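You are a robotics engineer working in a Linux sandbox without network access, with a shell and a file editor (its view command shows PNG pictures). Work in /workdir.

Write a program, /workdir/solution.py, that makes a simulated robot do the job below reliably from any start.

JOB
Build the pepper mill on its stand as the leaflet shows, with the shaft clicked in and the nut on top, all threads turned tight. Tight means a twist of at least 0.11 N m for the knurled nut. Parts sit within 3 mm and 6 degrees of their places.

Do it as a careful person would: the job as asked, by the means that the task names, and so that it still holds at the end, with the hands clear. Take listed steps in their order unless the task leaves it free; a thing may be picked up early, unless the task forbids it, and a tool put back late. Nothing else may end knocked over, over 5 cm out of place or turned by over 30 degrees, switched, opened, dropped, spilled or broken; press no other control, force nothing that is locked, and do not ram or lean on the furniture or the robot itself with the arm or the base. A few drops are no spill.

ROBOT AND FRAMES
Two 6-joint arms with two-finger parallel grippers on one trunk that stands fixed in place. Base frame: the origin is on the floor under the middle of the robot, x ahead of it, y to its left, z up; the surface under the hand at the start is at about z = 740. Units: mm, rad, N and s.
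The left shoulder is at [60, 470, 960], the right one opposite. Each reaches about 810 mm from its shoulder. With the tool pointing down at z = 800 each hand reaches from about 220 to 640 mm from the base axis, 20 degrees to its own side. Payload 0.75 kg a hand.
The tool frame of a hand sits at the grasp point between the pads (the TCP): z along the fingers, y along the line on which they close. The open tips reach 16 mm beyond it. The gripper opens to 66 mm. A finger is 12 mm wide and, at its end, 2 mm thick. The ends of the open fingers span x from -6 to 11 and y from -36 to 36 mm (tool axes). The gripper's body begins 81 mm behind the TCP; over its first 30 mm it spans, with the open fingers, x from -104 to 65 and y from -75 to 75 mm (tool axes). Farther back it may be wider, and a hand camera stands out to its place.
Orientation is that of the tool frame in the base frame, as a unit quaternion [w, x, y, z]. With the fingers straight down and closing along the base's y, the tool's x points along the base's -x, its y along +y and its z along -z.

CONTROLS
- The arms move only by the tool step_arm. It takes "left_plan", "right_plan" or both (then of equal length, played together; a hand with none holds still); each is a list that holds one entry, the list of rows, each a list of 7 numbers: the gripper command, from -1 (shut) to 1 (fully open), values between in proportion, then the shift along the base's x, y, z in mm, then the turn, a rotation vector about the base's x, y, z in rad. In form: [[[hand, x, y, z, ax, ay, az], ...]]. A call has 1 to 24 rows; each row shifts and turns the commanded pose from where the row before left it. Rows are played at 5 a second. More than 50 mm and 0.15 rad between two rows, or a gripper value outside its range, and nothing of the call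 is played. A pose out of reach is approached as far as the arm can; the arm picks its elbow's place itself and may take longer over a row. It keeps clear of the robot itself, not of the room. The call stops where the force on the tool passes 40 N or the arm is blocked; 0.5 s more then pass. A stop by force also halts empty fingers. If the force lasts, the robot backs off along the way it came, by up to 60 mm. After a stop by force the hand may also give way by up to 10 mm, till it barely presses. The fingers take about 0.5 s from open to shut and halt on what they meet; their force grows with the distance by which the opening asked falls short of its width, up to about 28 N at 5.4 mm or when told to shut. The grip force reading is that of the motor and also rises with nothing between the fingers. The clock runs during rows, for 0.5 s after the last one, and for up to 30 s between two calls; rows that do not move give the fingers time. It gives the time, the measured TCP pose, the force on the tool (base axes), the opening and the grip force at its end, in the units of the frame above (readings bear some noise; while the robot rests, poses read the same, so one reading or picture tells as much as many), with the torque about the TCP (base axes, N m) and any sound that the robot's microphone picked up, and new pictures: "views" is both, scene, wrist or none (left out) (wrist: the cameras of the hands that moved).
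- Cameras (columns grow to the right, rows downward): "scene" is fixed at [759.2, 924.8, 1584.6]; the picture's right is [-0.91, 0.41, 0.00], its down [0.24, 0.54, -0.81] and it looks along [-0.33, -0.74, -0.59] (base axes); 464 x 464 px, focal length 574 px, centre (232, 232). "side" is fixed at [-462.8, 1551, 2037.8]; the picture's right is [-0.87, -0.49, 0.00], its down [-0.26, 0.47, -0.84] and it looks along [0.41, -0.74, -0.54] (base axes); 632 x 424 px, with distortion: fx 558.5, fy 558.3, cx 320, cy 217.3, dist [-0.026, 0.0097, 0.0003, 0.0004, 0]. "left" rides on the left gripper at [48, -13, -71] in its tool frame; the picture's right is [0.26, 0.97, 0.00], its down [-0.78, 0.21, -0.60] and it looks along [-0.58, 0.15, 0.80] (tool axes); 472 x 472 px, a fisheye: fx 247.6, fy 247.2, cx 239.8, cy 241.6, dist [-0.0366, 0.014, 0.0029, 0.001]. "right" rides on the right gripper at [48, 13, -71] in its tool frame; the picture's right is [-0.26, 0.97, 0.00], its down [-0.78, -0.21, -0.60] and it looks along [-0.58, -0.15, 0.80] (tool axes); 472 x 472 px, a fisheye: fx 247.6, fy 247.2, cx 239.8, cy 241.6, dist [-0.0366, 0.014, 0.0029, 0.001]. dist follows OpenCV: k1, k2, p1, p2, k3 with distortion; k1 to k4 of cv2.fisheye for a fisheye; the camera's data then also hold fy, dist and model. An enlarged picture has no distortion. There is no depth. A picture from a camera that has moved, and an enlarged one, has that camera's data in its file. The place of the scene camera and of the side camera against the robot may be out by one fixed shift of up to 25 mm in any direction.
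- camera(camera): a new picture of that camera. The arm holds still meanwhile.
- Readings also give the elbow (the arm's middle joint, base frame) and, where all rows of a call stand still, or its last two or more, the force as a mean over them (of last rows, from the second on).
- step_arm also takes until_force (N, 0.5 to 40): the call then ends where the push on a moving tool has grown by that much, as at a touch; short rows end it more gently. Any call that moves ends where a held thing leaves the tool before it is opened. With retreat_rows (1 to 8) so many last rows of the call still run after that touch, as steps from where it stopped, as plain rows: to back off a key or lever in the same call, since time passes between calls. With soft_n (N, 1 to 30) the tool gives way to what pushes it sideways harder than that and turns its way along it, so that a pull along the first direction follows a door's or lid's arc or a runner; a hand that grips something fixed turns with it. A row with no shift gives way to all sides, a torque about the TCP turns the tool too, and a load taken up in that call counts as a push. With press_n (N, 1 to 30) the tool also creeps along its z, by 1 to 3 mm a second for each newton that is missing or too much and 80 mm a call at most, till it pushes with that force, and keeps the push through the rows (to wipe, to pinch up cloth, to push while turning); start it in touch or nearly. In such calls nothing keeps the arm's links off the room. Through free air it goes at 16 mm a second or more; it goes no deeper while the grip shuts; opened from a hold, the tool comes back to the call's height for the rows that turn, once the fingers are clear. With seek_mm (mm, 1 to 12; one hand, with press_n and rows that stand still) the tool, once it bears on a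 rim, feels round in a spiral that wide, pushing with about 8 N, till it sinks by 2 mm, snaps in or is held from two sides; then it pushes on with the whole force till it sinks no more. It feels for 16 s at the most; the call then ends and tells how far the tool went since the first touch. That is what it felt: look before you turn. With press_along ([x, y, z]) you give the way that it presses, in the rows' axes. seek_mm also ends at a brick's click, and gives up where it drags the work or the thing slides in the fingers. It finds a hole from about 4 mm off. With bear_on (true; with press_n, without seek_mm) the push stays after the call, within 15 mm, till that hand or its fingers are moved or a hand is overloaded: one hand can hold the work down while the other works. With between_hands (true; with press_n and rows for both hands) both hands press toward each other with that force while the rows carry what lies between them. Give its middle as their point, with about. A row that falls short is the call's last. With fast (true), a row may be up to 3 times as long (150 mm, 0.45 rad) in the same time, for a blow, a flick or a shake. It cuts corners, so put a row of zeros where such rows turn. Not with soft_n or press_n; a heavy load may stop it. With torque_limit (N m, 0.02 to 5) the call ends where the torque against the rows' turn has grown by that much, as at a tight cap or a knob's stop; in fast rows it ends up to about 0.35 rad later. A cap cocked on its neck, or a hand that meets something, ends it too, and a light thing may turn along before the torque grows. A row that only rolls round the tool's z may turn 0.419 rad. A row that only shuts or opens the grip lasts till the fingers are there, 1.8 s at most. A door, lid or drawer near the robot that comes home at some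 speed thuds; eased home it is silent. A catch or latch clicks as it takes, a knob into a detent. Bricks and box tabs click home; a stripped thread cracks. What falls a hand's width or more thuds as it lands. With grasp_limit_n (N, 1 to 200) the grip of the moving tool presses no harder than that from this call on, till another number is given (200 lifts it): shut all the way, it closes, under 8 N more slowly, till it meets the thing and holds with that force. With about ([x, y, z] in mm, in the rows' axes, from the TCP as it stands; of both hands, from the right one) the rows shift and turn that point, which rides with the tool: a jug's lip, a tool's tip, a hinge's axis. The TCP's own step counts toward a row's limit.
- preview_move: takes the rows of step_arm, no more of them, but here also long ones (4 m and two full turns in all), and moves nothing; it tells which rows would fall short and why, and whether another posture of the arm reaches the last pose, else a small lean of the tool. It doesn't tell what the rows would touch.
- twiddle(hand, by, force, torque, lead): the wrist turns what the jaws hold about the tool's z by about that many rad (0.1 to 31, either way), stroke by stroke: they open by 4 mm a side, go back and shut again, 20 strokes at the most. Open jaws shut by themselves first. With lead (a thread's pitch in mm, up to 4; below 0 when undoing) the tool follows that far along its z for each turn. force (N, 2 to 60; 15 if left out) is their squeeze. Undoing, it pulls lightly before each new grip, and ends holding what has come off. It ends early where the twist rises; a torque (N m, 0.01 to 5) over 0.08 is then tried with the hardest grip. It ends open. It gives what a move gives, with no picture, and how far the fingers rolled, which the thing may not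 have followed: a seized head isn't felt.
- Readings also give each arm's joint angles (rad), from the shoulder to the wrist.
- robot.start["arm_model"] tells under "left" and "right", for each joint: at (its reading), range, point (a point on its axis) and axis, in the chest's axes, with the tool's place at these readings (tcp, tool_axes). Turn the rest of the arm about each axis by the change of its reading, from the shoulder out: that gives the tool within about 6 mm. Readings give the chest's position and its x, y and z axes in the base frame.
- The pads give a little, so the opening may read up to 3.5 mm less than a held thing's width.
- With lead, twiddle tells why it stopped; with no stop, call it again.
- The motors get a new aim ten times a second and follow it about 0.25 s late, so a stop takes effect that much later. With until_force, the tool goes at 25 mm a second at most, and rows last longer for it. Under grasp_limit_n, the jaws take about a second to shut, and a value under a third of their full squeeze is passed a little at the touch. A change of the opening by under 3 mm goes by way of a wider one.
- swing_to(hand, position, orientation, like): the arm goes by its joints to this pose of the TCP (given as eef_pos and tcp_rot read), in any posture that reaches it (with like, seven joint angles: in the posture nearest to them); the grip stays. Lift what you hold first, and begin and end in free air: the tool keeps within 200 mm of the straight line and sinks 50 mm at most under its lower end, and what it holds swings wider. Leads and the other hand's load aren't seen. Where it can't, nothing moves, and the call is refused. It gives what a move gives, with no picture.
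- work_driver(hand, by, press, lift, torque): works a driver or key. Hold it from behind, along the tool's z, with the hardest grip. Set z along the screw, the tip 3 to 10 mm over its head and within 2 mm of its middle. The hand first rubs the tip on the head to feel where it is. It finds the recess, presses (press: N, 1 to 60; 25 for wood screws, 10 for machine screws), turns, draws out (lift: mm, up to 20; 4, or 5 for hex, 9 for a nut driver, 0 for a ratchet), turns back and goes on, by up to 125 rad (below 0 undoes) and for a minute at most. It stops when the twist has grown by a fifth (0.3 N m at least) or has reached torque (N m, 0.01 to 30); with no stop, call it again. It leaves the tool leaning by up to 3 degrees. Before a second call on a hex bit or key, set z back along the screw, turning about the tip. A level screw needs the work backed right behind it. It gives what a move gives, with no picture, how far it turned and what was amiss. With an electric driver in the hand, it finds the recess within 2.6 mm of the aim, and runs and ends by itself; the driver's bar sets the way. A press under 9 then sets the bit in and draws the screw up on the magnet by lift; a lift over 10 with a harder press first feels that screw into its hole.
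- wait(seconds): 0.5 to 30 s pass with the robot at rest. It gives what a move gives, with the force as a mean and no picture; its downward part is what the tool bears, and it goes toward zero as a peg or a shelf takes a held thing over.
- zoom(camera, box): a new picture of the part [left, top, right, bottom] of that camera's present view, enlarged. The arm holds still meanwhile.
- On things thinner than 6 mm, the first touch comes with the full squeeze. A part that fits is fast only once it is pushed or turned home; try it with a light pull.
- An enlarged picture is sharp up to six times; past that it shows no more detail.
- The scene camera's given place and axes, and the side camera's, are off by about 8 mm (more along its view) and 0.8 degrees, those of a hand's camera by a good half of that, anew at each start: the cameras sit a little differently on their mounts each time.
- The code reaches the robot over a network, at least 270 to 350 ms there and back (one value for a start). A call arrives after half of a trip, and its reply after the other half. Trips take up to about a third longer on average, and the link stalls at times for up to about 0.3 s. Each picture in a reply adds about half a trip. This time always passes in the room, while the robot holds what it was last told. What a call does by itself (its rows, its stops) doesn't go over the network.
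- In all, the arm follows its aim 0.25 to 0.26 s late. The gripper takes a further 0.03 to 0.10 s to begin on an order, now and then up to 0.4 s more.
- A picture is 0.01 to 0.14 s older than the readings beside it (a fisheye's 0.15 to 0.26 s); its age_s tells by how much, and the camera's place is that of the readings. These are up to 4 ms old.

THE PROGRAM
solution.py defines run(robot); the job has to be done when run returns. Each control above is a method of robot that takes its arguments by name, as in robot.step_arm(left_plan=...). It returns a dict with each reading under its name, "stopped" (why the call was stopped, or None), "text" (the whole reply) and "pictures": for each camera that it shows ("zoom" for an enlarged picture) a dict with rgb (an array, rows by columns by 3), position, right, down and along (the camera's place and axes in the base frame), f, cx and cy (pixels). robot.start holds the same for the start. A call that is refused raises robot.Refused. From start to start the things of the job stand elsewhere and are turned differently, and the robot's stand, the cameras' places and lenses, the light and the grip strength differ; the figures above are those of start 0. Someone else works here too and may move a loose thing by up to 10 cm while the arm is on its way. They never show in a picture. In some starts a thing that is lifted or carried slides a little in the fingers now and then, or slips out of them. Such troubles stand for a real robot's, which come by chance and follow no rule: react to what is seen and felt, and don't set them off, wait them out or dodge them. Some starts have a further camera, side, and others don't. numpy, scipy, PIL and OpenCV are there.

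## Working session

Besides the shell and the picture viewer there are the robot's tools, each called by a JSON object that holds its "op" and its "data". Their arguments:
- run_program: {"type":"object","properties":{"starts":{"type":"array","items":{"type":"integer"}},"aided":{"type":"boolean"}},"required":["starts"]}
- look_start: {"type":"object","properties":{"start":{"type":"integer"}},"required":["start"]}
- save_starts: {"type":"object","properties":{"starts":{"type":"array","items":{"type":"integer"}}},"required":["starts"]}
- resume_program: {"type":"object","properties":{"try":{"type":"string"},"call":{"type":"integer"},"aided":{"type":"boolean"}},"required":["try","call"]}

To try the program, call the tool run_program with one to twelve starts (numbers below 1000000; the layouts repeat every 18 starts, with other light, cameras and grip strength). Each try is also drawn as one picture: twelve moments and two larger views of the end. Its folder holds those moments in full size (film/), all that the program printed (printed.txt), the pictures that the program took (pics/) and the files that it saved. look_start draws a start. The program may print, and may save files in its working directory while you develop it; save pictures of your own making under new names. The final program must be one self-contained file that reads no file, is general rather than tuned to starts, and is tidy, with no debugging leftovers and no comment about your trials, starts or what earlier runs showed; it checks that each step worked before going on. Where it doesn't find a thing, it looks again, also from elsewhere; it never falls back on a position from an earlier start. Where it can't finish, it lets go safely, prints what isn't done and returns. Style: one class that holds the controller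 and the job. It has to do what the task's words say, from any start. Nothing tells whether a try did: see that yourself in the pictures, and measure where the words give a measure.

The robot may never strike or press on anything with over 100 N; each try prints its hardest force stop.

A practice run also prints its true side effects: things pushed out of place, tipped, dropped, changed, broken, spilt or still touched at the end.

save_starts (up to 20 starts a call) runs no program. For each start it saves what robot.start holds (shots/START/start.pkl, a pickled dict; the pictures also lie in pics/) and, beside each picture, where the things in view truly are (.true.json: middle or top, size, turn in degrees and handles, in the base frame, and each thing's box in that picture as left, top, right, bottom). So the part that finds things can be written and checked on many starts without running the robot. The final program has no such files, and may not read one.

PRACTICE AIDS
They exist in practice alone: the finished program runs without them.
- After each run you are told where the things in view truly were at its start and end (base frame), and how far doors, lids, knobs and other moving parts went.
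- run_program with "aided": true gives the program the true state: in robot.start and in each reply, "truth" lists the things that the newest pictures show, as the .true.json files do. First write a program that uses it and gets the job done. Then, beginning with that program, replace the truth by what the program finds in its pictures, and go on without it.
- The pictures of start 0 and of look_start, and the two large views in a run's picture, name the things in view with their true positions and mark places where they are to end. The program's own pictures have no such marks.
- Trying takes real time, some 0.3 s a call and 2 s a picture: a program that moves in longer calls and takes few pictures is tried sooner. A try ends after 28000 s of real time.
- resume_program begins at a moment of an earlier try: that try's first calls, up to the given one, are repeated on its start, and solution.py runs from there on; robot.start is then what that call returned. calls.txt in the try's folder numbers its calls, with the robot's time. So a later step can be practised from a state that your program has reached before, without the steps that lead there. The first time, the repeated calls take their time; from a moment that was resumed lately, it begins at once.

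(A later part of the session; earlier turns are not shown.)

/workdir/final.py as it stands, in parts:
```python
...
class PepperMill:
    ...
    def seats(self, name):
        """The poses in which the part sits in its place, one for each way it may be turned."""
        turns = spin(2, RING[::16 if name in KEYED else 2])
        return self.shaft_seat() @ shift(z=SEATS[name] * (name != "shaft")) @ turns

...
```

View /workdir/runs/039_start115/film.png

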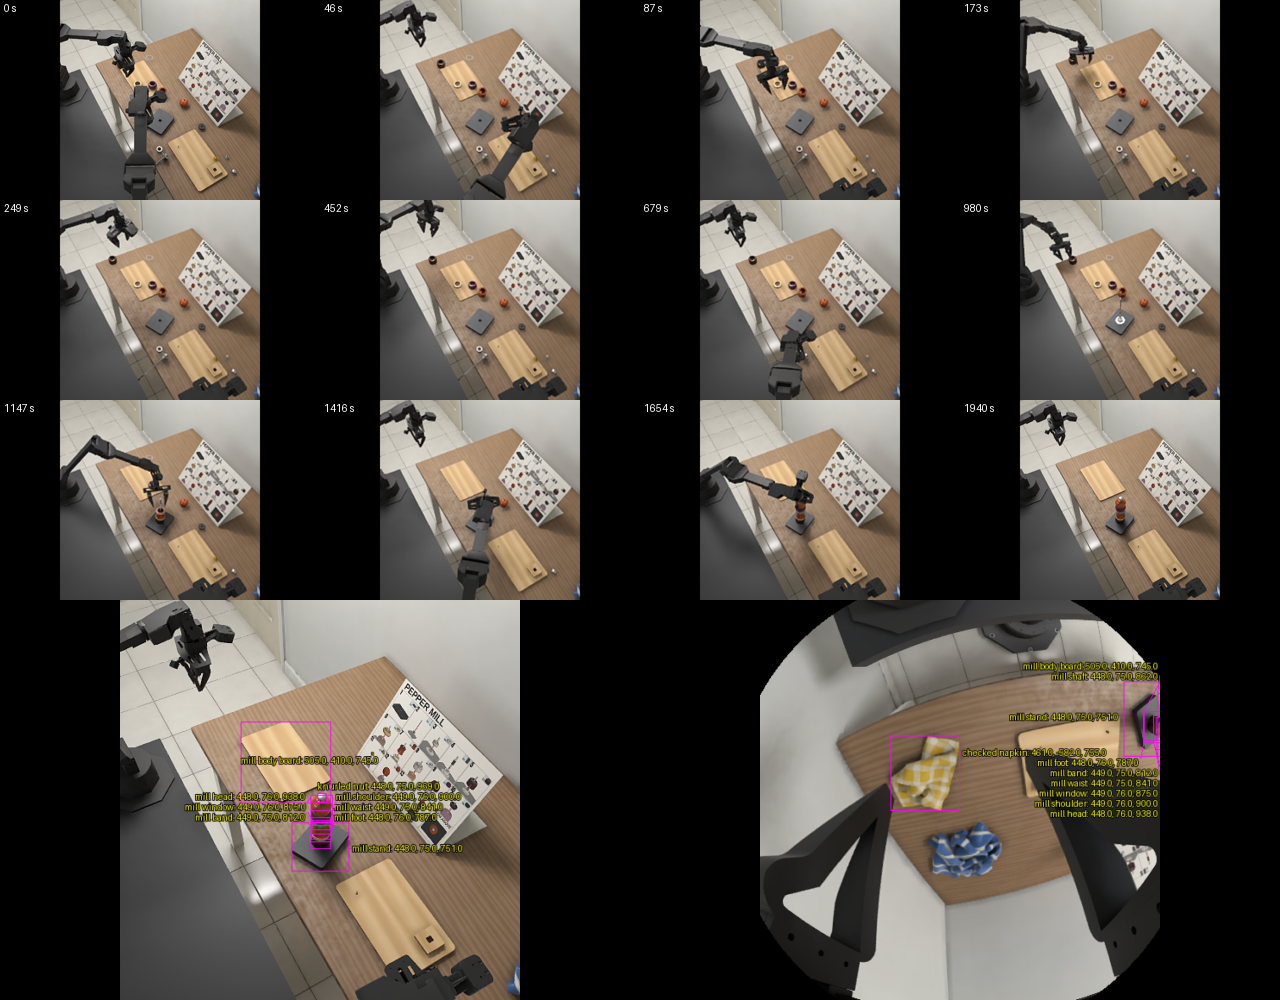

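```bash
cd /workdir && cat > dev/seats.py <<'EOF'
import sys,os,re,cv2,numpy as np
# the last own picture taken before each "is on" line, for the parts that end up hidden
rows=[]
for run in sys.argv[1:]:
    R='/workdir/runs/'+run
    C=[float(l.split()[1]) for l in open(R+'/calls.txt') if l.split()[3] in('zoom','camera')]
    F=sorted((int(f.split('_')[0]),f) for f in os.listdir(R+'/pics') if f.endswith('.png') and int(f.split('_')[0])>0)
    on={}
    for n,t in re.findall(r'The (\w+) is on after (\d+)',open(R+'/printed.txt').read()): on.setdefault(n,float(t))
    ims=[]
    for n in ('ring','spring','bush','plate','head'):
        k=max(i for i,t in enumerate(C) if t<=on[n]+0.6)
        ims.append((n,k))
    ims.append(('end',len(C)-1))
    row=[]
    for n,k in ims:
        im=cv2.resize(cv2.imread(R+'/pics/'+F[k][1]),(230,230),interpolation=cv2.INTER_AREA)
        for col,w in(((0,0,0),3),((0,255,255),1)): cv2.putText(im,'%s %s %.0fs'%(run[9:],n,C[k]),(3,14),0,0.45,col,w)
        row.append(im)
    rows.append(np.hstack(row))
cv2.imwrite('/workdir/v/seats.png',np.vstack(rows))
EOF
python3 dev/seats.py 039_start102 039_start104 039_start107 039_start31337
```

```text
(no output)
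```

View /workdir/v/seats.png

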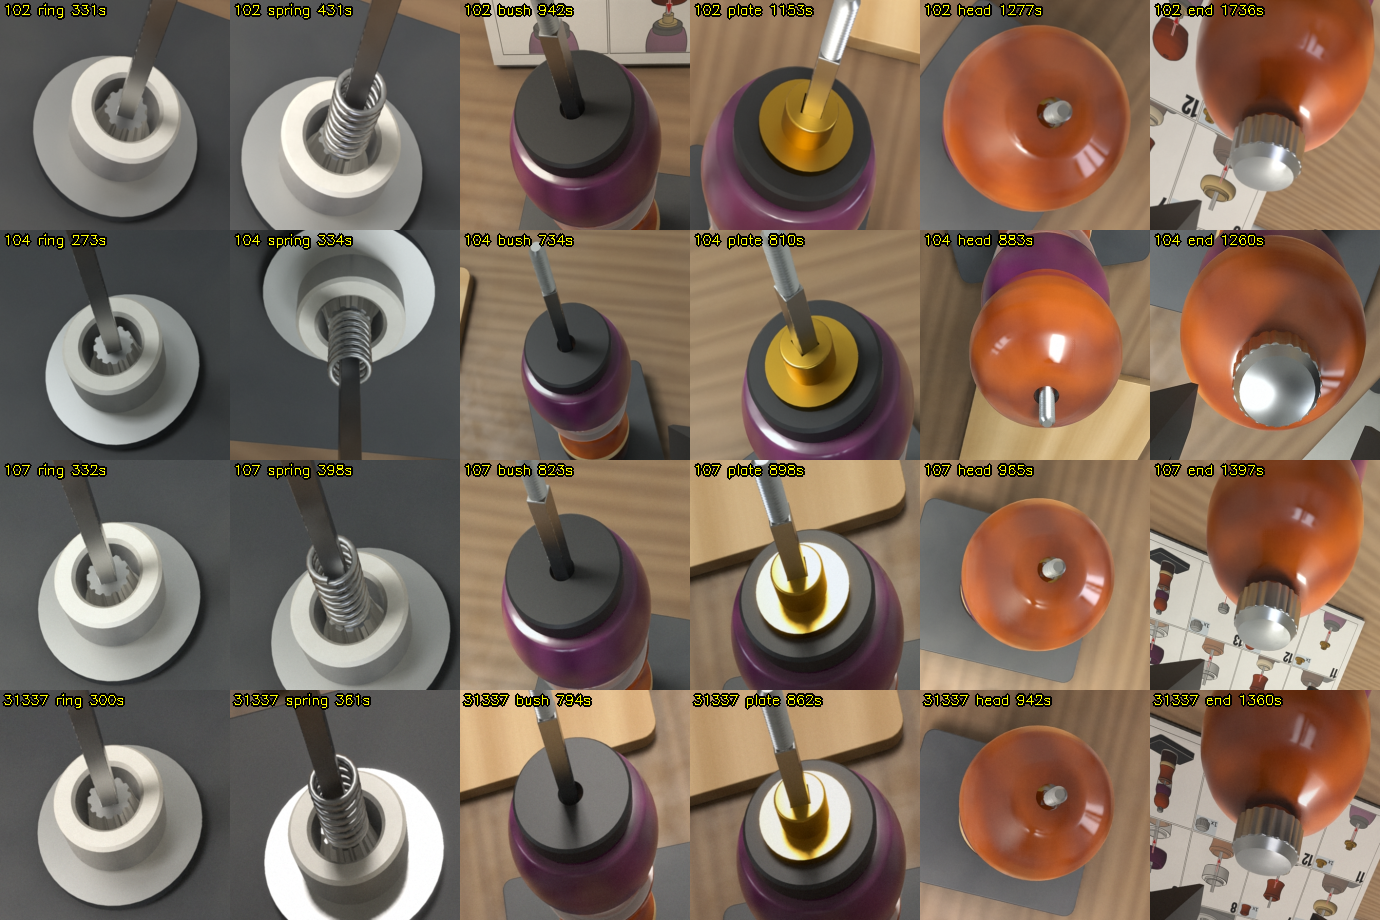

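```bash
cd /workdir && cmp solution.py runs/039_start96/solution.py && cmp solution.py runs/038_start57/solution.py && echo same; grep -n -i -E "\bopen\(|pickle|truth|imwrite|imread|np\.(load|save)|debug|TODO|# dev|trial" solution.py; grep -n -E "^(import|from|class|def run)" solution.py; python3 -m py_compile solution.py && echo compiles; grep -l "The mill is built" runs/03[89]_*/printed.txt | wc -l; grep -H "Setback" runs/03[89]_*/printed.txt | sed 's#runs/##; s#/printed.txt##'
```

```text
same
5:import contextlib
6:import itertools
7:import re
8:from types import SimpleNamespace
10:import cv2
11:import numpy as np
12:from scipy import ndimage
13:from scipy.optimize import linear_sum_assignment
14:from scipy.spatial import ConvexHull
15:from scipy.spatial.transform import Rotation
1290:class PepperMill:
2356:def run(robot):
compiles
22
038_start59:Setback with the nut: the nut has slipped out of the fingers.
038_start70:Setback with the shoulder: the shoulder is no longer there.
038_start91:Setback in tightening: the shaft is not clicked in.
039_start102:Setback with the plate: the plate has slipped out of the fingers.
039_start103:Setback with the nut: the nut is not in the fingers.
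039_start103:Setback with the nut: the nut has slipped out of the fingers.
039_start105:Setback with the ring: the ring is no longer there.
039_start105:Setback with the band: the band has slipped out of the fingers.
039_start109:Setback in tightening: the shaft is not clicked in.
039_start115:Setback with the shaft: no grip on the shaft is within reach.
039_start115:Setback with the shaft: no grip on the shaft is within reach.
039_start424242:Setback with the spring: the spring cannot be set down in this grip.
039_start424242:Setback with the shoulder: the shoulder has slipped out of the fingers.
039_start96:Setback with the shoulder: the shoulder has slipped out of the fingers.
039_start99:Setback with the shaft: the shaft has slipped out of the fingers.
```

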